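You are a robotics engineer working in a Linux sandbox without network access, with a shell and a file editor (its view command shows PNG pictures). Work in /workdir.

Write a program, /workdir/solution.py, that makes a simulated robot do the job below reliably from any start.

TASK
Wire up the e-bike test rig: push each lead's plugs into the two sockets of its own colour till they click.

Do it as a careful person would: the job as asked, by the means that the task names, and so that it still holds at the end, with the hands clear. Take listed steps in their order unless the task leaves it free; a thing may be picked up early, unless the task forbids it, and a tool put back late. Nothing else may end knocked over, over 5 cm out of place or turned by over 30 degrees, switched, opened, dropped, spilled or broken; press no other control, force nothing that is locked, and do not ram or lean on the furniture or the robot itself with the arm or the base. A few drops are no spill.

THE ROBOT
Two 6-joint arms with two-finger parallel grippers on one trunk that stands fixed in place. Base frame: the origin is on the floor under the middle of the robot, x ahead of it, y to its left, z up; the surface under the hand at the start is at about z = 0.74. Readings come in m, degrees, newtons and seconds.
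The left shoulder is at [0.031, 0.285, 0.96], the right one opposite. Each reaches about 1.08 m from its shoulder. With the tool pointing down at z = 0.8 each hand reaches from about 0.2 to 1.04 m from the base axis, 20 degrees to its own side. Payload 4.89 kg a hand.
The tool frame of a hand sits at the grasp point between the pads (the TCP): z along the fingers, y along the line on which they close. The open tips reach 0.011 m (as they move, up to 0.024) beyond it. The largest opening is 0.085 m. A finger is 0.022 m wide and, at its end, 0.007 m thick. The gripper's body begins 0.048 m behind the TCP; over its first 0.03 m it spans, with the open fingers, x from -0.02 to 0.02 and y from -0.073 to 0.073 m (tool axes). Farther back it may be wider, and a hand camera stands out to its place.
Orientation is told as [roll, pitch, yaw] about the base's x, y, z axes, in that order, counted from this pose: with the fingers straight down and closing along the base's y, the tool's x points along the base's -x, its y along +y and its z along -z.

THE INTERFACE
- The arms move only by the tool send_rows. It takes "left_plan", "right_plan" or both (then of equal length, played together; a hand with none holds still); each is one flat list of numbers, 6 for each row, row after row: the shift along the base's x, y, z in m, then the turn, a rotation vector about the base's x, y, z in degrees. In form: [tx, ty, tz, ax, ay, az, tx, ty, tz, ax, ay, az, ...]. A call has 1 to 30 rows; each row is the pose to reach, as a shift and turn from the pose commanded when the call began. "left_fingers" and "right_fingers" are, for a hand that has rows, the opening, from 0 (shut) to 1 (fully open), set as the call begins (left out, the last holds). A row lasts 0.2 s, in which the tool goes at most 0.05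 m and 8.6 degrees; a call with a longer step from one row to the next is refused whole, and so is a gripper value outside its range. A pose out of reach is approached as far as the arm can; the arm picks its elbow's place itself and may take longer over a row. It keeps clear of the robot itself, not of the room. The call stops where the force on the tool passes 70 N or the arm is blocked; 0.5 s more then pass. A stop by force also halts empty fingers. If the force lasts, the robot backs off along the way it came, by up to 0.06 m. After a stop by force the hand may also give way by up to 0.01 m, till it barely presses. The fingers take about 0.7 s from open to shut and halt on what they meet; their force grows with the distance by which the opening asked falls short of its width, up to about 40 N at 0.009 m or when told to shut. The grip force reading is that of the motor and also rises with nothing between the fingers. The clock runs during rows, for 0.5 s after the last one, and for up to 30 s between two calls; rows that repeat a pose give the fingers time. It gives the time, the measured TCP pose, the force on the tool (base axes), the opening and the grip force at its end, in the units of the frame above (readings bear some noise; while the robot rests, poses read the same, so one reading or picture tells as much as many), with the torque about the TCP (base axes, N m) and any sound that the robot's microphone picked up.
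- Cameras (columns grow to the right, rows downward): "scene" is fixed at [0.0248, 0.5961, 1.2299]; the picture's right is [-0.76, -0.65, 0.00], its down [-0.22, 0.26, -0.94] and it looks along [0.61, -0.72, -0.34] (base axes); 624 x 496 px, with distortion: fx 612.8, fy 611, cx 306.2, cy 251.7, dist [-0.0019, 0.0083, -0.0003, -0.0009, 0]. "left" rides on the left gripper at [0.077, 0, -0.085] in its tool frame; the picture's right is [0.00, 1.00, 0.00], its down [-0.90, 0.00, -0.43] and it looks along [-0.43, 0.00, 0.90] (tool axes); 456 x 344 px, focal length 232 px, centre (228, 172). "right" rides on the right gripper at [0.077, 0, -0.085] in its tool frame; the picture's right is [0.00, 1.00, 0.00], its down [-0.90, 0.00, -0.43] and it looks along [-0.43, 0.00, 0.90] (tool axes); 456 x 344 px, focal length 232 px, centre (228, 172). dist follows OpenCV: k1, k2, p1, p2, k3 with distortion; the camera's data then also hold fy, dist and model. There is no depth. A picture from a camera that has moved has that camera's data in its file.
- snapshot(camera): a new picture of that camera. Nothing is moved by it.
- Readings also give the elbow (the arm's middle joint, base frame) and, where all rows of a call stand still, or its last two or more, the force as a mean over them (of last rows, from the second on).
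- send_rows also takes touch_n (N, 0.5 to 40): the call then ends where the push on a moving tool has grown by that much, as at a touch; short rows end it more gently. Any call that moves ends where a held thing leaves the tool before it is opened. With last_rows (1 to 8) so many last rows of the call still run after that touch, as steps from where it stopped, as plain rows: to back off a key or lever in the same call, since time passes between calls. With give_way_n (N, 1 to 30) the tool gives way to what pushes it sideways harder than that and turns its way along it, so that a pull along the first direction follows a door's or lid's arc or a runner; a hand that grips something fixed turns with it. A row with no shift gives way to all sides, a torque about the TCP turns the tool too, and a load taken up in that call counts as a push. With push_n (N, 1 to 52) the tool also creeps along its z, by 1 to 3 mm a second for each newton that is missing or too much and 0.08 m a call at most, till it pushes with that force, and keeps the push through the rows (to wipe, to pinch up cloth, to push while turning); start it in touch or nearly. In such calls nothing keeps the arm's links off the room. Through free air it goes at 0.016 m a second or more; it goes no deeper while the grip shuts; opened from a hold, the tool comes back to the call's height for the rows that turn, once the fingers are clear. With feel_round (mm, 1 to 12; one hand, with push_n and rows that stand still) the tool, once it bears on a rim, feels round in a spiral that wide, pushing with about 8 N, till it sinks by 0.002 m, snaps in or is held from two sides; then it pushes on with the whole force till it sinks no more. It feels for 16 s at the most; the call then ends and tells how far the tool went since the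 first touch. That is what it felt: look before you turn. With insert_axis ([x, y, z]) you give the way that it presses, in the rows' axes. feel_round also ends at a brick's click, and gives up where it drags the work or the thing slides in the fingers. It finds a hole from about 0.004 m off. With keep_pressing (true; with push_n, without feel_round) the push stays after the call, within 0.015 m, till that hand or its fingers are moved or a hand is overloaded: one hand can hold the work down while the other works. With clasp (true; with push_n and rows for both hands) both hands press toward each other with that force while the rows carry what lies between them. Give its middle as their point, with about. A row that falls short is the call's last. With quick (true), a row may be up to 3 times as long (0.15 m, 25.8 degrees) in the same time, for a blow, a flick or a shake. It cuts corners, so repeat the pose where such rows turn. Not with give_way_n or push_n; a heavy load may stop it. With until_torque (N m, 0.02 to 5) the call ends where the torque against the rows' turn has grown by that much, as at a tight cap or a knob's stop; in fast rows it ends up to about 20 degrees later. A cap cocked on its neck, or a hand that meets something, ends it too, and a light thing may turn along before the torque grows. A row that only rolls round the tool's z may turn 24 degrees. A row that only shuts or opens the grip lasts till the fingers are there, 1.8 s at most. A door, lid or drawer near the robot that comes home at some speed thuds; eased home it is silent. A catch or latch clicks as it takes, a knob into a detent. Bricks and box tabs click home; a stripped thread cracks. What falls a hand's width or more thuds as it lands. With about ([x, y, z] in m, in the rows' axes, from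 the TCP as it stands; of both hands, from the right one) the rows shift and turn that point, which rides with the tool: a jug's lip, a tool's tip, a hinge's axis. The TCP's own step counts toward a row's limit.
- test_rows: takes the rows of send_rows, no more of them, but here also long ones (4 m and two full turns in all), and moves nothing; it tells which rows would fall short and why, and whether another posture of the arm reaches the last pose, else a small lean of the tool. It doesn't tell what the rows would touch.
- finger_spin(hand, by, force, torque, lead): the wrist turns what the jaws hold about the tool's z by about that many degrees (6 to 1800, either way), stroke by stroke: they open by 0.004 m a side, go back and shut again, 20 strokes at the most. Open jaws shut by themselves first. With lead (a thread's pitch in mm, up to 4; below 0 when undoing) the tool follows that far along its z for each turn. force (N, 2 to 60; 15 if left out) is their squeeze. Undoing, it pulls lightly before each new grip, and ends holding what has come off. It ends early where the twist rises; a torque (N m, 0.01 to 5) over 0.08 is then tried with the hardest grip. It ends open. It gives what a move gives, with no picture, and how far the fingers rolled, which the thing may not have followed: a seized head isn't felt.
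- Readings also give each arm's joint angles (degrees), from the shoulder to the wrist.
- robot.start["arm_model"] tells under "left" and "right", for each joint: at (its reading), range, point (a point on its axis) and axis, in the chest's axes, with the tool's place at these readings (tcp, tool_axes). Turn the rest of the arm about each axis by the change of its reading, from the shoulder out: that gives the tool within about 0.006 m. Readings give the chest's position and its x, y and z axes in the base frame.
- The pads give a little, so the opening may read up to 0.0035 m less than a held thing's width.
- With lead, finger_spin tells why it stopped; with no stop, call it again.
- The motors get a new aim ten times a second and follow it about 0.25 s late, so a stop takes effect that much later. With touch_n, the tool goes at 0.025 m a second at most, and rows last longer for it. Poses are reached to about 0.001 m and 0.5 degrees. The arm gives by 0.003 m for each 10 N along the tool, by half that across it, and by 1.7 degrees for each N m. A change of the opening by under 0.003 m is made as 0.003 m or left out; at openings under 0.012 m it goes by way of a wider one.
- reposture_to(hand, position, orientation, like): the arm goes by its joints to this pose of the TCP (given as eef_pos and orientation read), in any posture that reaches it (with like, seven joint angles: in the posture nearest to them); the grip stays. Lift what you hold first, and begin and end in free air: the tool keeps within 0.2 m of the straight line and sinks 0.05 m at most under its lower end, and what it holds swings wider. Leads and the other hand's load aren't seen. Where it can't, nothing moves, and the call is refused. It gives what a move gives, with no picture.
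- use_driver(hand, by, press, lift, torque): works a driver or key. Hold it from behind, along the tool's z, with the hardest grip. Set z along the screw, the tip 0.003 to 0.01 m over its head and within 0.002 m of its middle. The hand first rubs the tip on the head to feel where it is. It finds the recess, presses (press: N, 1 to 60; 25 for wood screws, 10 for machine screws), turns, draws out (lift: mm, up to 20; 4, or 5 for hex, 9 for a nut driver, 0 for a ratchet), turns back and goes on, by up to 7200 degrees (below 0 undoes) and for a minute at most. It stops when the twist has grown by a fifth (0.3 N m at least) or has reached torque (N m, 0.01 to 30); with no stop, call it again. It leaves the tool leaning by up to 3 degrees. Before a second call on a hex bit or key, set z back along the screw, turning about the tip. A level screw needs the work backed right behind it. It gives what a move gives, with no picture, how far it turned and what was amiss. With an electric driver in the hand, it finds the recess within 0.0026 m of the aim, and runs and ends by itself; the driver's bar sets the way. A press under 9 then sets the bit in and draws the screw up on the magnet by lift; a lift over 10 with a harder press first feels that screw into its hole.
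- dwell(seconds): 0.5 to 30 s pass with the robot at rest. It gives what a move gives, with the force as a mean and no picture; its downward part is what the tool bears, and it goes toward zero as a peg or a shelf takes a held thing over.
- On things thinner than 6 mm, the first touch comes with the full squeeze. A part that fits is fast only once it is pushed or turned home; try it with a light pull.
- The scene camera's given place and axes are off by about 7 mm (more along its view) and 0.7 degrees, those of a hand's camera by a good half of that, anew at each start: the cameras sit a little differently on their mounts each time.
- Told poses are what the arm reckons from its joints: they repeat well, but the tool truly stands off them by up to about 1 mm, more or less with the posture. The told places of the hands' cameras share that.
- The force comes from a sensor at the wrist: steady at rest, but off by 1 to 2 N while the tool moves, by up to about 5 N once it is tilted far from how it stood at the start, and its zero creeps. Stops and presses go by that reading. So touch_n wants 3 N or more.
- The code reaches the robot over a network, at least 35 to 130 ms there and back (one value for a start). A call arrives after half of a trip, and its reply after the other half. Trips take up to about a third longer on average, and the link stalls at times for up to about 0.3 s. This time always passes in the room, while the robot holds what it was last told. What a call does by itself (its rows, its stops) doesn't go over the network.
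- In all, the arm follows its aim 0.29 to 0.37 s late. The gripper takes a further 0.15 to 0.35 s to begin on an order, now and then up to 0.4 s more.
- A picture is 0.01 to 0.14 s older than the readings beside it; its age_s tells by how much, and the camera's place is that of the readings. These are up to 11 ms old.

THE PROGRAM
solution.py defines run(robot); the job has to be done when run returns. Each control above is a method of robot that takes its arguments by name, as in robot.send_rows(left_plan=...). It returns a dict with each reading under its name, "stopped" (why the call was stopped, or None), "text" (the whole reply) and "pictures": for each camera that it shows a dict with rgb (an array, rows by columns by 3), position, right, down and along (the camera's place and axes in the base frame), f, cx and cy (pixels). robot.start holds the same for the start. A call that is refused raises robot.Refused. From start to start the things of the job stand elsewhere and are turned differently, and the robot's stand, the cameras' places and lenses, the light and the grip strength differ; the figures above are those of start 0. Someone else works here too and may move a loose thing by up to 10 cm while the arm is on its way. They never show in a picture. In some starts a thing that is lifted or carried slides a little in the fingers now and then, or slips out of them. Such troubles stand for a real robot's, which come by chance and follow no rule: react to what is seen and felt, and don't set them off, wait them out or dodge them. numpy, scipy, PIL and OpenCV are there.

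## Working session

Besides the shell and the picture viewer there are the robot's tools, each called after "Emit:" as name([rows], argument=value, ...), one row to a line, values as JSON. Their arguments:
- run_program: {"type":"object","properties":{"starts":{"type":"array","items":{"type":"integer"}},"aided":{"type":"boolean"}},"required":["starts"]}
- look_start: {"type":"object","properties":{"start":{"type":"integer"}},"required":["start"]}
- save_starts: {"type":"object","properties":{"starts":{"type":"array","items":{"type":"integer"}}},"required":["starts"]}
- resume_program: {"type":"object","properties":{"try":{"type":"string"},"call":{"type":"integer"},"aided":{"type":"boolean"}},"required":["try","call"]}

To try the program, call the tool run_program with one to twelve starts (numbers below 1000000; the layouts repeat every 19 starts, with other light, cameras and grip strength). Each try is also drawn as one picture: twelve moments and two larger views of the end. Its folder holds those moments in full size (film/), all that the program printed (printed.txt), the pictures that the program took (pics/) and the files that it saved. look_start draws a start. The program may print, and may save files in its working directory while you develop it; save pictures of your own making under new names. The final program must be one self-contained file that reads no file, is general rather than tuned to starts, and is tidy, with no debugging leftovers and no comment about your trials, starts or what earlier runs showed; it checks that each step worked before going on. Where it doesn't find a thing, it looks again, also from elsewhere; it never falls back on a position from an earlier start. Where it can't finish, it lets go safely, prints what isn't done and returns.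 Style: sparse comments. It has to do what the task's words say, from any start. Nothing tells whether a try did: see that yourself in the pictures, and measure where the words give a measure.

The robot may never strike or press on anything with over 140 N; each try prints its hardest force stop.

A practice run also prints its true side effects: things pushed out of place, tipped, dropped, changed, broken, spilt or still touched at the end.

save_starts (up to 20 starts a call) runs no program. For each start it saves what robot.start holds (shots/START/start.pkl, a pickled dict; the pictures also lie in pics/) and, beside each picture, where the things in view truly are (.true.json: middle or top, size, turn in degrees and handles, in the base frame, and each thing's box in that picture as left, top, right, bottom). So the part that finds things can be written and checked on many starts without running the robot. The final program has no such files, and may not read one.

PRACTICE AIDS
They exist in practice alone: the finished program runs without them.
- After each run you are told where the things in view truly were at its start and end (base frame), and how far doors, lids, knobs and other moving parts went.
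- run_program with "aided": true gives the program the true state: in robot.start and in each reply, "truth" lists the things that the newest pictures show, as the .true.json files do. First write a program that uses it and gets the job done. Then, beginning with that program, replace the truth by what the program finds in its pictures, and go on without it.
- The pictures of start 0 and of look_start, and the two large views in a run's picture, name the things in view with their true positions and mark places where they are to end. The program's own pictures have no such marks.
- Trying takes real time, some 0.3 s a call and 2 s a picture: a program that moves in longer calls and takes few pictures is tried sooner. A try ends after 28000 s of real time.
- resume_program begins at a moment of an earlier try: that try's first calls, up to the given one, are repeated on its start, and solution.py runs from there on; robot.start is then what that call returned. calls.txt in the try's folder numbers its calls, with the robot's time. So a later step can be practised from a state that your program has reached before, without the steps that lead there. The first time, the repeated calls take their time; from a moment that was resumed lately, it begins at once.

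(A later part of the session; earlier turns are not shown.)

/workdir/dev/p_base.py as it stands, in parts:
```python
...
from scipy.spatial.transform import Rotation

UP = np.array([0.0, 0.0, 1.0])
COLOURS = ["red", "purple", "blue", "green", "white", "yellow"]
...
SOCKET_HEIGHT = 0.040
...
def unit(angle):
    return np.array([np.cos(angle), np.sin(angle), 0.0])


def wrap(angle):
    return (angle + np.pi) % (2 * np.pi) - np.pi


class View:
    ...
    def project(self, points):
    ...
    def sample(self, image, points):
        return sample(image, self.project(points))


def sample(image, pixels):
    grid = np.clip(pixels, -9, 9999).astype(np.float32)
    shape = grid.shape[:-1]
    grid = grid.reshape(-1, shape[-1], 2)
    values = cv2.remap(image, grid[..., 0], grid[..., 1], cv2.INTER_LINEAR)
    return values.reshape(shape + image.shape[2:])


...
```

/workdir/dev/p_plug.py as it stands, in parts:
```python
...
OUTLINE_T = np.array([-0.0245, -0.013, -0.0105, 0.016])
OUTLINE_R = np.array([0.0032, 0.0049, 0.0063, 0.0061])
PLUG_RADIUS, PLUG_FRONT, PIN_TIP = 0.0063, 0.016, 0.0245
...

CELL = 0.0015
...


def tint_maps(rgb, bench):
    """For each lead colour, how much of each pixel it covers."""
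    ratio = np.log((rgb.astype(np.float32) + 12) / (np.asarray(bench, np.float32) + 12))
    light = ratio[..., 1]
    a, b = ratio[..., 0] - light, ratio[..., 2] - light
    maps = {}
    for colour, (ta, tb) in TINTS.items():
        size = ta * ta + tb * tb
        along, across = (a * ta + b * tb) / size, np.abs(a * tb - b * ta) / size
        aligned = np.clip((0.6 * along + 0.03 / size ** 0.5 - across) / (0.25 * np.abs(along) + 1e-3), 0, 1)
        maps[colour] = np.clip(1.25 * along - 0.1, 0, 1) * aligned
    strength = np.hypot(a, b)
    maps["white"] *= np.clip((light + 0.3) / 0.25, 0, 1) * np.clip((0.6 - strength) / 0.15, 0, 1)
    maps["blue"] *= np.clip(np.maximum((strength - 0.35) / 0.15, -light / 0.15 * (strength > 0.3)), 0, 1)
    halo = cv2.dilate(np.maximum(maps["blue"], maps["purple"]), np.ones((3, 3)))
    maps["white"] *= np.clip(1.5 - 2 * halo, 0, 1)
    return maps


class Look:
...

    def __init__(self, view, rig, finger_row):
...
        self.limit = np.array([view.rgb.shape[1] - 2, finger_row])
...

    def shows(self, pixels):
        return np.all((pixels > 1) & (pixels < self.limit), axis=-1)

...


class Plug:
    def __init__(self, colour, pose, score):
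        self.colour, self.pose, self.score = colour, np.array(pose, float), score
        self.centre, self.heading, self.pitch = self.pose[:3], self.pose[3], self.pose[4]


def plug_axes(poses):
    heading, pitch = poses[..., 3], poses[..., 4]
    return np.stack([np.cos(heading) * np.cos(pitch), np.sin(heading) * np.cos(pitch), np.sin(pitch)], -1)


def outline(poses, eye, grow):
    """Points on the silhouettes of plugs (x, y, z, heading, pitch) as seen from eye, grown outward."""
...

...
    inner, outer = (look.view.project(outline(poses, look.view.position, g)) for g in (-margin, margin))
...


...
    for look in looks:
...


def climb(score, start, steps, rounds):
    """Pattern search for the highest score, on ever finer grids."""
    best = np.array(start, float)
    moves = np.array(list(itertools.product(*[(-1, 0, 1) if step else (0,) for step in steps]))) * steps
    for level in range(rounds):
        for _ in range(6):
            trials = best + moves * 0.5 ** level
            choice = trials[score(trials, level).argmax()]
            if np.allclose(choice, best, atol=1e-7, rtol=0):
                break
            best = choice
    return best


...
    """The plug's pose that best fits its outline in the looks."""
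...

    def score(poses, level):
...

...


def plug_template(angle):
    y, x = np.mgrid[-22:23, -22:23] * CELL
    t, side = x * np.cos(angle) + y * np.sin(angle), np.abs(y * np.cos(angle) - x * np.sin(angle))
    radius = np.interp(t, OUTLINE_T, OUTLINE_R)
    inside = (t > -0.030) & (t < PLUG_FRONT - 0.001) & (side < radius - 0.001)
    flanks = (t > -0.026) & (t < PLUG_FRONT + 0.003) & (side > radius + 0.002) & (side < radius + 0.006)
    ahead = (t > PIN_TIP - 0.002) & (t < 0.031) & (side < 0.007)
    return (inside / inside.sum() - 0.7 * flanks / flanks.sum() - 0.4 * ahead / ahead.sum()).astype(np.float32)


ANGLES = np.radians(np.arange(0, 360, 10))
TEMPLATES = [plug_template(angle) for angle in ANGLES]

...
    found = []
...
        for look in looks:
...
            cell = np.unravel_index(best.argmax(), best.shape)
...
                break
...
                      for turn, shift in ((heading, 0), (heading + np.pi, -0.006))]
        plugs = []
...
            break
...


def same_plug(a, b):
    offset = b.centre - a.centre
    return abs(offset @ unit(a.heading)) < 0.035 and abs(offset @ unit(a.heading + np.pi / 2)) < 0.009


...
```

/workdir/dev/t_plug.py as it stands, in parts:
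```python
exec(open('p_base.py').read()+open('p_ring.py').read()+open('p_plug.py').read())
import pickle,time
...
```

View /workdir/view/a.png

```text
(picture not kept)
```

```bash
cd /workdir/dev && python3 - <<'EOF'
s=open('p_plug.py').read()
head=s[:s.index('CELL = 0.0015')]
tints=s[s.index('def tint_maps'):s.index('class Look')]
mid=s[s.index('class Plug'):s.index('def outline_score')]
climb=s[s.index('def climb'):s.index('def fit_plug')]
templ=s[s.index('def plug_template'):s.index('def find_plugs')]
new=head+'''CELL = 0.0015
MAP_S, MAP_D = np.meshgrid(np.arange(-0.42, 0.45, CELL), np.arange(0.006, 0.28, CELL))
MAP_H = np.arange(0.002, 0.052, 0.004)


'''+tints+'''class Look:
    """A hand camera's picture, of use above the fingers' row, with the leads' colours picked out."""

    def __init__(self, view, rig, finger_row):
        self.view = view
        self.limit = np.array([view.rgb.shape[1] - 2, finger_row])
        pixels = view.project(rig.at(*np.meshgrid(np.arange(-0.32, 0.4, 0.004), np.arange(0.02, 0.22, 0.004)), 0))
        bench = sample(view.rgb, pixels)[self.shows(pixels)]
        self.tints = tint_maps(view.rgb, np.median(bench if len(bench) > 50 else view.rgb[0], axis=0))
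        self.pixel_size = (view.position[2] - rig.bench) / view.focal[0]
        # Sheen and floor are as pale as the white lead, but wider.
        width = 2 * int(0.013 / self.pixel_size) + 1
        narrow = cv2.morphologyEx(self.tints["white"], cv2.MORPH_TOPHAT, np.ones((width, width)))
        self.masks = {colour: (narrow if colour == "white" else tint) > 0.4 for colour, tint in self.tints.items()}

    def shows(self, pixels):
        return np.all((pixels > 1) & (pixels < self.limit), axis=-1)

    def others(self, colour):
        masks = [mask for other, mask in self.masks.items() if other != colour]
        return cv2.dilate(np.any(masks, axis=0).astype(np.float32), np.ones((3, 3)))


'''+mid+'''def outline_steps(look, colour, poses, margin):
    inner, outer = (look.view.project(outline(poses, look.view.position, g)) for g in (-margin, margin))
    shown = look.shows(outer)
    return (sample(look.tints[colour], inner) - sample(look.tints[colour], outer)) * shown, inner, shown


def likeness(looks, colour, pose):
    """How well a plug at this pose shows in the looks, leaving out what other leads hide."""
    found = expected = 0.0
    for look in looks:
        steps, inner, shown = outline_steps(look, colour, pose[None], 0.002)
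        found += steps.mean()
        expected += np.maximum(shown * (1 - sample(look.others(colour), inner)), steps).mean()
    return float(found / max(expected, 0.5 * min(len(looks), 2)))


'''+climb+'''def fit_plug(looks, plug, bench):
    """The plug's pose that best fits its outline in the looks."""
    looks = [look for look in looks if look.shows(look.view.project(plug.centre))]
    if not looks:
        return Plug(plug.colour, plug.pose, 0.0)

    def score(poses, level):
        margin = 0.0025 if level < 2 else 0.0013
        fit = sum(outline_steps(look, plug.colour, poses, margin)[0].mean(-1) for look in looks) / len(looks)
        return fit - 4.0 * np.abs(poses[:, 2] - bench - PLUG_RADIUS) - 0.2 * np.abs(poses[:, 4])

    stereo = len(looks) > 1
    pose = climb(score, plug.pose, np.array([0.002, 0.002, 0.002 * stereo, 0.08, 0.08 * stereo]), 4)
    return Plug(plug.colour, pose, likeness(looks, plug.colour, pose))


'''+templ+'''def find_plugs(looks, rig, colour, wanted):
    """Up to so many loose plugs of one colour, on the bench or propped up over it."""
    found = []
    for height in (PLUG_RADIUS, 0.014, 0.022):
        total = count = 0
        for look in looks:
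            pixels = look.view.project(rig.at(MAP_S, MAP_D, height))
            tint = sample(look.tints[colour], pixels)
            weight = look.shows(pixels) * np.maximum(1 - 0.9 * sample(look.others(colour), pixels), tint)
            total, count = total + tint * weight, count + weight
        image = (total / np.maximum(count, 0.5)).astype(np.float32)
        scores = np.array([cv2.filter2D(image, -1, template, borderType=cv2.BORDER_CONSTANT) for template in TEMPLATES])
        best = scores.max(0)
        for _ in range(wanted + 2):
            cell = np.unravel_index(best.argmax(), best.shape)
            if best[cell] < 0.35:
                break
            best[np.hypot(MAP_S - MAP_S[cell], MAP_D - MAP_D[cell]) < 0.012] = 0
            centre = rig.at(MAP_S[cell], MAP_D[cell], height)
            heading = rig.yaw + ANGLES[scores[(slice(None),) + cell].argmax()]
            found += [fit_plug(looks, Plug(colour, np.r_[centre + shift * unit(turn), turn, 0], 0), rig.bench)
                      for turn, shift in ((heading, 0), (heading + np.pi, -0.006))]
        plugs = []
        for plug in sorted(found, key=lambda plug: -plug.score):
            loose = rig.local(plug.centre)[2] < 0.032
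            if plug.score > 0.5 and loose and not any(same_plug(other, plug) for other in plugs):
                plugs.append(plug)
        if len(plugs) >= wanted and plugs[wanted - 1].score > 0.7:
            break
    return plugs[:wanted]


def same_plug(a, b):
    offset = b.centre - a.centre
    return abs(offset @ unit(a.heading)) < 0.035 and abs(offset @ unit(a.heading + np.pi / 2)) < 0.009


def carve(looks, rig):
    """For each colour, the points in space where its lead runs: those that all looks agree on."""
    grid = rig.at(MAP_S, MAP_D, MAP_H[:, None, None])
    pixels = [look.view.project(grid) for look in looks]
    possible = (MAP_D > 0.02) | (MAP_H < 0.012)[:, None, None]
    for look, at in zip(looks, pixels):
        possible &= (sample(look.others(None), at) > 0.3) | ~look.shows(at)
    index = np.nonzero(possible)
    pixels = [at[index] for at in pixels]
    shown = np.array([look.shows(at) for look, at in zip(looks, pixels)])
    cloud = {}
    for colour in COLOURS:
        depths = []
        for look, at in zip(looks, pixels):
            mask = look.masks[colour]
            inside = ndimage.distance_transform_edt(mask) - ndimage.distance_transform_edt(~mask)
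            depths.append(ndimage.map_coordinates(inside, at.T[::-1], order=1, cval=-9))
        depths = np.array(depths)
        hits = ((depths > -0.5) & shown).sum(0)
        agreed = (hits >= 2) & (2 * hits >= shown.sum(0)) | (hits == 1) & (shown.sum(0) == 1) & (index[0] == 0)
        core = np.full(grid.shape[:3], -9.0)
        core[index] = np.where(agreed, (np.maximum(depths, -1.5) * shown).sum(0) / np.maximum(shown.sum(0), 1), -9)
        cloud[colour] = grid[(core > 0.2) & (core >= ndimage.maximum_filter1d(core, 5, axis=0))]
    return cloud
'''
open('p_plug.py','w').write(new)
EOF
cat > p_hand.py <<'EOF'


TOOL_DOWN = np.diag([-1.0, 1.0, -1.0])
CAMERA_ON_TOOL = np.array([0.077, 0.0, -0.085])
FULL_OPENING = 0.085
TIP, HALF_FINGER = 0.0238, 0.011
SHOULDER = np.array([0.06, 0.42, 0.96])
LONGEST_STRETCH = 0.811


def tool_axes(heading, lean, roll=0.0):
    """Fingers down, leaning towards the heading (degrees), the camera behind them; rolled about the heading."""
    return Rotation.from_euler("yxz", [-np.radians(lean), np.radians(roll), heading]).as_matrix() @ TOOL_DOWN


def stretch(position, axes):
    """How far the left arm's wrist must be from its shoulder for this pose of the tool."""
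    wrist = position - 0.242 * axes[:, 2] - SHOULDER
    bearing = np.arctan2(wrist[1], wrist[0]) + np.arcsin(min(0.134 / np.hypot(*wrist[:2]), 1))
    link = np.cross(axes[:, 2], unit(bearing + np.pi / 2))
    wrist = wrist - 0.1 * link / np.linalg.norm(link)
    return np.hypot(wrist @ unit(bearing), wrist[2])


def hand_corners(opening):
    """The outermost points of fingers, links, body and camera, in the tool's axes."""
    half = opening / 2
    corners = [(x * sign, y, z) for sign in (1, -1) for x, y, z in (
        (0.011, half + 0.007, TIP), (0.011, half + 0.013, 0.016), (0.015, half + 0.027, -0.02),
        (0.015, max(0.064, half + 0.035), -0.06), (0.027, 0.027, -0.1), (0.027, 0.027, -0.2),
        (0.038, 0, -0.1), (0.038, 0, -0.2), (0, 0.038, -0.1), (0, 0.038, -0.2))]
    corners += [(-0.054, 0.015, -0.085), (-0.054, 0.015, -0.125), (0.085, 0.015, -0.083), (0.099, 0.015, -0.106)]
    return np.array([(x, y * sign, z) for x, y, z in corners for sign in (1, -1)])


def rig_clearance(rig, position, axes, opening):
    """How far the hand keeps in front of the rig's plinth, face and handlebar."""
    s, d, h = rig.local(position + hand_corners(opening) @ axes.T).T
    front = np.select([h < 0.015, h < 0.085], [0.007, 0.001], -0.014)
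    return np.max([d - front, np.abs(s) - 0.37, h - 0.24], axis=0).min()


def between(start, goal, step):
    (position, axes), (goal_position, goal_axes) = start, goal
    turn = Rotation.from_matrix(goal_axes @ axes.T).as_rotvec()
    count = int(max(np.linalg.norm(goal_position - position) / step, np.linalg.norm(turn) / 0.13)) + 1
    return [(position + (goal_position - position) * share, Rotation.from_rotvec(turn * share).as_matrix() @ axes)
            for share in np.arange(1, count + 1) / count]


class Hand:
    """One arm: what it last read, and the pose that it was last told to take (aim)."""

    def __init__(self, robot, side):
        self.robot, self.side = robot, side
        self.read(robot.start)
        self.aim, self.aim_axes = self.position, self.axes

    def read(self, reply):
        self.reply = reply  #dbg
        angles = reply[self.side + "_orientation"]
        self.axes = Rotation.from_euler("xyz", angles, degrees=True).as_matrix() @ TOOL_DOWN
        self.position = np.array(reply[self.side + "_eef_pos"])
        self.force = np.array(reply[self.side + "_ft_force"])
        self.width = reply[self.side + "_grip_width"]
        self.heard = str(reply.get("heard") or "")
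        self.halted = bool(reply.get("stopped")) or "out of reach" in reply.get("text", "")
        note_reply(reply)  #dbg

    def move(self, *poses, step=0.04, opening=None, rest=0, **options):
        """Go through poses (position, axes or None); False if the arm was stopped or fell short."""
        path = [(self.aim, self.aim_axes)]
        for position, axes in poses:
            path += between(path[-1], (position, path[-1][1] if axes is None else axes), step)
        path = path[1:] + path[-1:] * rest
        if opening is not None:
            options[self.side + "_fingers"] = float(opening / FULL_OPENING)
        while path:
            part, path = path[:30], path[30:]
            plan = [np.r_[p - self.aim, Rotation.from_matrix(r @ self.aim_axes.T).as_rotvec(degrees=True)]
                    for p, r in part]
            self.read(self.robot.send_rows(**{self.side + "_plan": np.ravel(plan).tolist()}, **options))
            if self.halted:
                self.aim, self.aim_axes = self.position, self.axes
                return False
            self.aim, self.aim_axes = part[-1]
        return True

    def shift(self, by, **options):
        return self.move((self.aim + by, None), **options)

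    def settle(self, position, axes, tolerance):
        """In free air, trim the aim till the measured pose is the one wanted."""
        for _ in range(3):
            turn = Rotation.from_matrix(axes @ self.axes.T).magnitude()
            if np.linalg.norm(position - self.position) < tolerance and turn < 0.012:
                break
            self.aim, self.aim_axes = self.position, self.axes
            self.move((position, axes), rest=1)

    def picture(self, camera=None):
        camera = camera or self.side
        return self.robot.snapshot(camera=camera)["pictures"][camera]
EOF
cat > p_plan.py <<'EOF'


ENTRY_HEIGHT = 0.054


class Scene:
    """The leads as one survey shows them; seated maps the places of filled sockets to their colours."""

    def __init__(self, looks, rig, seated):
        self.looks, self.rig = looks, rig
        self.seated = {s: colour for s, colour in seated.items() if not self.shows_empty(s, colour)}
        self.cloud = carve(looks, rig)
        self.vacant = {colour: [s for s in SOCKETS[colour] if s not in self.seated] for colour in COLOURS}
        self.plugs = {colour: find_plugs(looks, rig, colour, len(places))
                      for colour, places in self.vacant.items() if places}
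        d, angle = np.meshgrid(np.arange(0.002, 0.042, 0.003), np.arange(8) * np.pi / 4)
        radius = np.interp(PLUG_FRONT - d, OUTLINE_T, OUTLINE_R)
        self.rigid = np.array([rig.at(s + radius * np.cos(angle), d, SOCKET_HEIGHT + radius * np.sin(angle))
                               for s in self.seated]).reshape(-1, 3)

    def shows_empty(self, s, colour):
        """Whether some look sees clean through where a plug in this socket would be."""
        for look in self.looks:
            pixels = look.view.project(self.rig.at(s, np.arange(0.018, 0.034, 0.002), SOCKET_HEIGHT))[None]
            covered = np.maximum(sample(look.tints[colour], pixels), sample(look.others(colour), pixels))
            if look.shows(pixels).all() and covered.mean() < 0.15:
                return True
        return False

    def trace(self, plug):
        """Points down the plug's cable, 6 mm apart, each with the heading that leads back to the plug."""
        points = self.cloud[plug.colour]
        at, way, path, gaps = plug.centre + OUTLINE_T[0] * plug_axes(plug.pose), -unit(plug.heading), [], 0
        while len(path) < 14 and gaps < 4:
            ahead = at + 0.006 * way
            offset = points - ahead
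            near = ((np.abs(offset @ way) < 0.004) & (np.abs(offset @ np.cross(UP, way)) < 0.006)
                    & (np.abs(offset[:, 2]) < 0.009))
            gaps = 0 if near.any() else gaps + 1
            if near.any():
                middle = offset[near].mean(0)
                ahead = ahead + middle - (middle @ way) * way
                way = (0.009 * way + ahead - at) * (1, 1, 0)
                way /= np.linalg.norm(way)
            at = ahead
            path.append((at, np.arctan2(-way[1], -way[0]), gaps == 0))
        return [(point, heading) for point, heading, seen in path if seen]

    def around(self, plug, cable):
        """All points of the leads but those of this plug and of the given stretch of its cable."""
        own = self.cloud[plug.colour]
        offset = own - plug.centre
        apart = ((np.abs(offset @ unit(plug.heading)) > 0.031) | (offset[:, 2] > 0.017)
                 | (np.abs(offset @ unit(plug.heading + np.pi / 2)) > 0.012))
        for point, _ in cable:
            apart &= np.linalg.norm((own - point) * (1, 1, 0.7), axis=1) > 0.009
        return np.concatenate([own[apart]] + [self.cloud[other] for other in COLOURS if other != plug.colour])


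class Grip:
    """A way to take a plug or cable at a point: entry is how far aside the shut fingers go down, if they must."""

    def __init__(self, bench, point, heading, lean, opening, aside, top):
        self.point, self.heading, self.lean, self.opening, self.aside, self.top = point, heading, lean, opening, aside, top
        self.axes = tool_axes(heading, lean)
        self.entry, self.cost = None, 0.0
        front, heel = self.axes @ (-HALF_FINGER, 0, TIP), self.axes @ (HALF_FINGER, 0, TIP)
        self.position = point + 0.011 * unit(heading) - front + aside * self.axes[:, 1]
        self.position[2] = max(bench + 0.0006, point[2] - 0.0075) - heel[2]

    def raised(self, by, aside=0.0):
        return self.position + self.axes[:, 2] * by / self.axes[2, 2] + aside * self.axes[:, 1]


def finger_room(points, opening):
    """How far points (tool axes) lie outside the fingers' outer faces; large where they pass before or behind."""
    x, y, z = points.T
    width = np.interp(z, [-0.065, -0.021, -0.014, 0.014, 0.018], [0.055, 0.027, 0.013, 0.013, 0.007])
    abreast = (np.abs(x) < np.where(z > -0.012, 0.013, 0.017)) & (z < TIP + 0.002)
    return np.where(abreast, np.abs(y) - opening / 2 - width, 1.0)


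def rate_grip(scene, grip, points):
    """Fill in the grip's entry and cost: below 1 it is clean, from 10 on it would catch another cable."""
    rig = scene.rig
    rigid = (scene.rigid - grip.position) @ grip.axes
    if (max(stretch(grip.position, grip.axes), stretch(grip.raised(ENTRY_HEIGHT), grip.axes)) > LONGEST_STRETCH
            or rig_clearance(rig, grip.position, grip.axes, grip.opening) < 0.001
            or finger_room(rigid, grip.opening).min(initial=1) < 0.002):
        return np.inf
    local = (points - grip.position) @ grip.axes
    high = points[:, 2] > grip.top + 0.007
    room = finger_room(local[~high], grip.opening).min(initial=1)
    cost = 150 * np.clip(0.004 - room, 0, 0.004) + (10 - 500 * room if room < -0.001 else 0)
    floating = local[high & (np.abs(local[:, 0]) < 0.014)]
    if np.abs(floating[:, 1]).min(initial=1) > grip.opening / 2 + 0.012:
        return cost
    # Shut fingers go down beside the hanging cables and then shoulder them out of the way.
    lever = np.clip(rig.local(floating @ grip.axes.T + grip.position)[:, 1] - 0.035, 0.005, 0.04)
    best = np.inf
    for entry in np.arange(-0.04, 0.041, 0.004):
        side = floating[:, 1] - entry
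        pushed = np.maximum(grip.opening / 2 + 0.013 - np.sign(side) * floating[:, 1], 0)
        price = 1 + 15 * abs(entry) + 1.5 * (pushed / lever).max() + 200 * max(0.015 - np.abs(side).min(), 0)
        if (price < best and np.abs(side).min() > 0.009
                and finger_room(rigid - (0, entry, -0.012), 0).min(initial=1) > 0.002
                and rig_clearance(rig, grip.raised(0.012, entry), grip.axes, 0) > 0.001
                and stretch(grip.raised(ENTRY_HEIGHT, entry), grip.axes) < LONGEST_STRETCH):
            best, grip.entry = price, entry
    return cost + min(best, 20)


def best_grip(scene, point, heading, radius, points):
    if abs(wrap(heading - scene.rig.inward)) > np.radians(100):
        return None
    points = points[np.linalg.norm((points - point)[:, :2], axis=1) < 0.08]
    grips = []
    for lean, slack, aside in itertools.product((15, 25, 35), (0.012, 0.0065), (0, 0.0015, -0.0015)):
        if aside and slack > 0.01:
            continue
        grip = Grip(scene.rig.bench, point, heading, lean, 2 * radius + slack, aside, point[2] + radius)
        grip.cost = rate_grip(scene, grip, points) + (lean - 15) / 50 + 15 * (0.012 - slack) + 100 * abs(aside)
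        grips.append(grip)
    best = min(grips, key=lambda grip: grip.cost)
    return best if np.isfinite(best.cost) else None


def body_grip(scene, plug):
    return best_grip(scene, plug.centre, plug.heading, PLUG_RADIUS, scene.around(plug, scene.trace(plug)[:4]))


def plan_shift(scene, plug, shun):
    """For a plug that can't be taken where it lies: a grip on it or on its cable, and where to draw that to."""
    rig, cable = scene.rig, scene.trace(plug)
    points = scene.around(plug, cable)
    holds = [(plug.centre, plug.heading, PLUG_RADIUS)] + [(point, heading, 0.0023) for point, heading in cable[2:]]
    grips = []
    for point, heading, radius in holds:
        for facing in (heading, heading + np.pi):
            base = np.r_[point[:2], rig.bench + radius] if point[2] < rig.bench + 0.011 else point
            grip = best_grip(scene, base, facing, radius, points)
            if grip:
                grip.radius = radius
                grip.cost += 30 * np.linalg.norm(point - plug.centre) + shun(point)
                grips.append(grip)
    if not grips:
        return None
    grip = min(grips, key=lambda grip: grip.cost)
    place = free_place(scene, plug, grip.position, grip.heading, grip.lean, points, grip.radius < PLUG_RADIUS)
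    return place and (grip, *place)


def free_place(scene, plug, tool, heading, lean, points, trailing):
    """Where to move the tool (position, axes) that holds this plug, so that the plug lies clear for a grip."""
    rig, best = scene.rig, (np.inf, None)
    fixed = np.concatenate([points, scene.rigid, [(9, 9, 9)]])
    everything = cKDTree(fixed[:, :2])
    hanging = cKDTree(fixed[fixed[:, 2] > rig.bench + 0.015, :2])
    anchors = [s for s in SOCKETS[plug.colour] if s in scene.seated]
    turns = np.radians([0] if trailing and abs(wrap(plug.heading - rig.inward)) < 1 else [0, 30, -30, 60, -60, 90, -90])
    for turn, ds, dd in itertools.product(turns, np.arange(-0.09, 0.091, 0.01), np.arange(-0.09, 0.111, 0.01)):
        move = np.array([ds, dd, 0]) @ rig.axes
        centre = tool + move + Rotation.from_rotvec(turn * UP).apply(plug.centre - tool)
        s, d, _ = rig.local(centre)
        skew = abs(wrap(plug.heading + turn - rig.inward))
        if not (-0.30 < s < 0.36 and 0.055 < d < 0.17) or any(np.hypot(s - a, d - 0.04) > 0.22 for a in anchors):
            continue
        body = centre + np.outer([-0.02, -0.005, 0.01], unit(plug.heading + turn))
        way = tool + np.outer(np.linspace(0.3, 1, 6), move)
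        forward = np.linalg.norm(move) + move @ unit(plug.heading)
        cost = (300 * max(0.032 - everything.query(body[:, :2])[0].min(), 0) + 15 * np.linalg.norm(move)
                + 60 * np.maximum(0.014 - hanging.query(way[:, :2])[0], 0).sum() + 0.5 * abs(turn)
                + 4 * max(skew - 0.6, 0) + 15 * forward * trailing)
        if cost < best[0] and abs(wrap(heading + turn - rig.inward)) < np.radians(100):
            axes = tool_axes(heading + turn, lean)
            if (stretch(centre + 0.02 * UP, tool_axes(plug.heading + turn, 15)) < LONGEST_STRETCH - 0.012
                    and stretch(tool + move, axes) < LONGEST_STRETCH
                    and rig_clearance(rig, tool + move, axes, 0.03) > 0.004):
                best = (cost, (tool + move, axes))
    return best[1]


def cover(colour, s, d):
    """How badly this lead, once plugged in at both ends, stands in the way of taking a plug at (s, d)."""
    first, second = SOCKETS[colour]
    share = np.linspace(0, 1, 41)
    arc_s = first + (second - first) * (share - 0.11 * np.sin(2 * np.pi * share))
    arc_d = 0.04 + 0.095 * np.sin(np.pi * share) ** 0.9
    nearness = np.clip((0.034 - np.hypot(arc_s - s, arc_d - d - 0.01)) / 0.014, 0, 1)
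    return (nearness * np.interp(arc_d, [0.04, 0.07, 0.1, 0.13], [4, 1.5, 1.5, 3])).max()


def openings(scene, colour):
    """The ways to begin a lead: (plug, socket, where that plug lies, where the other will come to lie)."""
    rig, (low, high) = scene.rig, sorted(SOCKETS[colour])
    plugs = scene.plugs[colour]
    places = [rig.local(plug.centre)[:2] for plug in plugs]
    if len(plugs) < 2:
        return [(plug, s, at, at) for plug, at in zip(plugs, places) for s in scene.vacant[colour]]
    across = unit(np.angle(sum(np.exp(1j * plug.heading) for plug in plugs)) + np.pi / 2)
    order = (0, 1) if (plugs[1].centre - plugs[0].centre) @ across > 0 else (1, 0)
    ways = []
    for (a, b), s, side in ((order, low, 1), (order[::-1], high, -1)):
        spread = np.clip(side * (places[b][0] - s) + 0.2 * (places[a][1] - 0.04), 0.045, 0.15)
        depth = max(places[b][1] - (0.85 - 3 * spread) * (places[a][1] - PLUG_FRONT), 0.033)
        ways.append((plugs[a], s, places[a], (s + side * spread, depth)))
    return ways


def rank_openings(scene):
    """The next plug and socket of each way to go on, with the trouble that it makes for the plugs still to come."""
    leads = [colour for colour in scene.plugs if scene.plugs[colour]]
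    ways = {colour: openings(scene, colour) for colour in leads}
    trouble = {(colour, k, other): cover(other, *first) + cover(other, *second)
               for colour in leads for k, (_, _, first, second) in enumerate(ways[colour])
               for other in COLOURS if other != colour}

    def price(colour, k, before):
        _, s, first, _ = ways[colour][k]
        return 5 * abs(first[0] - s) + sum(trouble[colour, k, other] for other in before)

    done = [colour for colour in COLOURS if len(scene.vacant[colour]) < 2]
    ranked = []
    for colour in leads:
        rest = [other for other in leads if other != colour and other not in done]
        later = min(sum(min(price(lead, k, {colour, *done, *order[:i]}) for k in range(len(ways[lead])))
                        for i, lead in enumerate(order)) for order in itertools.permutations(rest))
        begun = -50 * (colour in done)
        ranked += [(begun + later + price(colour, k, set(done) - {colour}), way[0], way[1])
                   for k, way in enumerate(ways[colour])]
    return ranked
EOF
sed -i 's/^from scipy.spatial.transform import Rotation/from scipy.spatial import cKDTree\nfrom scipy.spatial.transform import Rotation/' p_base.py
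```

```text
(no output)
```

```bash
cd /workdir; ls; ls dev; cat dev/p_base.py; cat dev/p_ring.py
```

```text
dev
pics
runs
shots
solution.py
start0
view
cal.pkl
e1.py
e2.py
e3.py
e4.py
e5.py
e6.py
lib0.py
logmont.py
mont.py
p_base.py
p_hand.py
p_plan.py
p_plug.py
p_ring.py
rect.py
t_cal.py
t_col.py
t_g.py
t_plug.py
t_prof.py
t_rig.py
tri.py
import itertools

import cv2
import numpy as np
from scipy import ndimage
from scipy.optimize import least_squares
from scipy.spatial import cKDTree
from scipy.spatial.transform import Rotation

UP = np.array([0.0, 0.0, 1.0])
COLOURS = ["red", "purple", "blue", "green", "white", "yellow"]
HUES = {"red": (358, 14), "purple": (268, 22), "blue": (216, 18), "green": (135, 35), "yellow": (51, 9)}

# Places along the rig's face, from the controller's middle: (on the controller, on the part's own box).
SOCKETS = {"red": (0.080, 0.290), "purple": (0.048, 0.220), "blue": (0.016, -0.150),
           "green": (-0.016, 0.150), "white": (-0.048, -0.220), "yellow": (-0.080, -0.290)}
BENCH_Z = 0.74
SOCKET_HEIGHT = 0.040
RING_OUTER, RING_INNER = 0.0135, 0.0072


def unit(angle):
    return np.array([np.cos(angle), np.sin(angle), 0.0])


def wrap(angle):
    return (angle + np.pi) % (2 * np.pi) - np.pi


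class View:
    """A picture with its camera; mount is a correction (shift, turn) in the camera's own axes."""

    def __init__(self, picture, mount=np.zeros(6)):
        self.picture = picture
        self.rgb = np.asarray(picture["rgb"])
        told = np.column_stack([picture["right"], picture["down"], picture["along"]])
        self.position = np.asarray(picture["position"]) + told @ mount[:3]
        self.axes = told @ Rotation.from_rotvec(mount[3:]).as_matrix()
        self.focal = np.array([picture["f"], picture.get("fy", picture["f"])])
        self.centre = np.array([picture["cx"], picture["cy"]]) - 0.5
        self.dist = picture.get("dist")

    def project(self, points):
        local = (points - self.position) @ self.axes
        xy = local[..., :2] / np.maximum(local[..., 2:], 1e-3)
        if self.dist is not None:
            k1, k2, p1, p2, k3 = self.dist
            x, y = xy[..., 0], xy[..., 1]
            r2 = np.minimum(x * x + y * y, 2.0)
            gain = 1 + r2 * (k1 + r2 * (k2 + r2 * k3))
            xy = np.stack([x * gain + 2 * p1 * x * y + p2 * (r2 + 2 * x * x),
                           y * gain + 2 * p2 * x * y + p1 * (r2 + 2 * y * y)], -1)
        return xy * self.focal + self.centre

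    def sample(self, image, points):
        return sample(image, self.project(points))


def sample(image, pixels):
    grid = np.clip(pixels, -9, 9999).astype(np.float32)
    shape = grid.shape[:-1]
    grid = grid.reshape(-1, shape[-1], 2)
    values = cv2.remap(image, grid[..., 0], grid[..., 1], cv2.INTER_LINEAR)
    return values.reshape(shape + image.shape[2:])


class Rig:
    """The rig's frame: s along the sockets' face, d out of it, h above the bench."""

    def __init__(self, x, y, yaw, bench=BENCH_Z):
        self.yaw, self.bench = yaw, bench
        self.origin = np.array([x, y, bench])
        self.axes = np.array([unit(yaw), unit(yaw + np.pi / 2), UP])
        self.inward = yaw - np.pi / 2

    def at(self, s, d, h):
        return self.origin + np.stack(np.broadcast_arrays(s, d, h), -1) @ self.axes

    def local(self, points):
        return (points - self.origin) @ self.axes.T


def hue_maps(rgb):
    hue, saturation, value = cv2.split(cv2.cvtColor(rgb.astype(np.float32) / 255, cv2.COLOR_RGB2HSV))
    maps = {}
    for colour, (middle, spread) in HUES.items():
        off = (hue - middle + 180) % 360 - 180
        floor = 0.5 if colour == "yellow" else 0.2
        maps[colour] = (np.exp(-0.5 * (off / spread) ** 2) * np.clip((saturation - floor) / 0.2, 0, 1)
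                        * np.clip((value - 0.08) / 0.1, 0, 1)).astype(np.float32)
    return maps


def search_rig(view):
    """The rig's pose that lays its row of coloured rings best over the picture, and how well it fits."""
    maps = hue_maps(view.rgb)
    step = 0.004
    xs, ys = np.arange(0.0, 1.3, step), np.arange(-0.7, 0.7, step)
    grid = np.stack(np.broadcast_arrays(xs[None], ys[:, None], BENCH_Z + SOCKET_HEIGHT), -1)
    best = (0.0, None)
    for sector in np.radians(np.arange(-45, 106, 30)):
        on = [0.0103 * (np.cos(a) * unit(sector) + np.sin(a) * UP) for a in np.arange(8) * np.pi / 4]
        off = [0.019 * UP, -0.019 * UP, 0 * UP]
        pixels = [view.project(grid + offset) for offset in on + off]
        rings = {}
        for colour, image in maps.items():
            values = np.array([sample(image, p) for p in pixels])
            ring = np.clip(values[:8].mean(0) - values[8:].mean(0), 0, 1)
            rings[colour] = cv2.GaussianBlur(cv2.dilate(ring, np.ones((3, 3))), (0, 0), 0.8)
        for yaw in sector + np.radians(np.arange(-15, 15, 0.75)):
            total = 0
            for colour, ring in rings.items():
                for s in SOCKETS[colour]:
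                    shift = np.column_stack([np.eye(2), -s * unit(yaw)[:2] / step])
                    total = total + cv2.warpAffine(ring, shift, ring.shape[::-1])
            row, column = np.unravel_index(total.argmax(), total.shape)
            if total[row, column] / 10 > best[0]:
                best = (total[row, column] / 10, Rig(xs[column], ys[row], yaw))
    return best


def peak(scores):
    """Column and row of a map's highest point, to a fraction of a cell."""
    row, column = np.unravel_index(scores[1:-1, 1:-1].argmax(), np.subtract(scores.shape, 2))
    patch = scores[row:row + 3, column:column + 3]
    fine = [np.clip((a - c) / min(2 * (a - 2 * b + c), -1e-9), -1, 1) for a, b, c in (patch[1], patch[:, 1])]
    return column + 1 + fine[0], row + 1 + fine[1]


def find_ring(view, rig, s, reach):
    """The pixel of the middle of the ring near s, or None where no whole ring shows."""
    cell, half = 0.0004, 42
    span = half + int(reach / cell)
    ticks = np.arange(-span, span + 1) * cell
    pixels = view.project(rig.at(s + ticks[None], 0, SOCKET_HEIGHT + ticks[:, None]))
    height, width = view.rgb.shape[:2]
    if not np.all((pixels[span, span] > 12) & (pixels[span, span] < (width - 12, height - 12))):
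        return None
    patch = sample(view.rgb.astype(np.float32), pixels)
    radius = np.hypot(*np.mgrid[-half:half + 1, -half:half + 1]) * cell
    edges = sum(sign * (radius - r) / 0.001 * np.exp(-0.5 * ((radius - r) / 0.001) ** 2) / radius.clip(0.001)
                for sign, r in ((1, RING_INNER), (-1, RING_OUTER)))
    edges = (edges - edges.mean()).astype(np.float32)
    scores = np.sqrt(sum(cv2.matchTemplate(patch[..., k], edges, cv2.TM_CCORR) ** 2 for k in range(3)))
    offset = (np.array(peak(scores)) - (span - half)) * cell
    middle = rig.at(s + offset[0], 0, SOCKET_HEIGHT + offset[1])
    angles = np.arange(16) * np.pi / 8
    spokes = np.outer(np.cos(angles), rig.axes[0]) + np.outer(np.sin(angles), UP)
    on, off = (view.sample(view.rgb, middle + r * spokes).astype(float) for r in (0.011, 0.0158))
    contrast = np.median(on - off, axis=0)
    share = (on - off) @ contrast / max(contrast @ contrast, 1.0)
    if np.linalg.norm(contrast) < 12 or share.min() < 0.4 or share.max() > 2.0:
        return None
    return view.project(middle)


def calibrate(pictures, rig):
    """Rig pose, socket places and the hand camera's mounting error that best explain the rings seen."""
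    nominal = np.array([s for colour in COLOURS for s in SOCKETS[colour]])
    state = np.r_[rig.origin, rig.yaw, np.zeros(6 + len(nominal))]
    spread = np.r_[0.003, 0.003, 0.006, [0.006] * 3, [0.001] * len(nominal)]

    def unpack(x):
        return Rig(x[0], x[1], x[3], x[2]), x[4:10], nominal + x[10:]

    def misfit(x):
        rig, mount, places = unpack(x)
        rings = rig.at(places, 0, SOCKET_HEIGHT)
        expected = np.array([View(picture, mount).project(rings) for picture in pictures])
        return np.r_[(expected - seen)[found].ravel(), 0.5 * x[4:] / spread]

    for reach in (0.013, 0.006, 0.003):
        rig, mount, places = unpack(state)
        seen = np.full((len(pictures), len(places), 2), np.nan)
        for i, picture in enumerate(pictures):
            view = View(picture, mount)
            for j, s in enumerate(places):
                pixel = find_ring(view, rig, s, reach)
                if pixel is not None:
                    seen[i, j] = pixel
        found = np.isfinite(seen[..., 0])
        if found.sum() < 12:
            return None
        fit = least_squares(misfit, state, loss="soft_l1", f_scale=0.7, x_scale=0.003)
        state = fit.x
    calibrate.dbg=(found,fit.fun[:2*found.sum()].reshape(-1,2))
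    return unpack(state)
```

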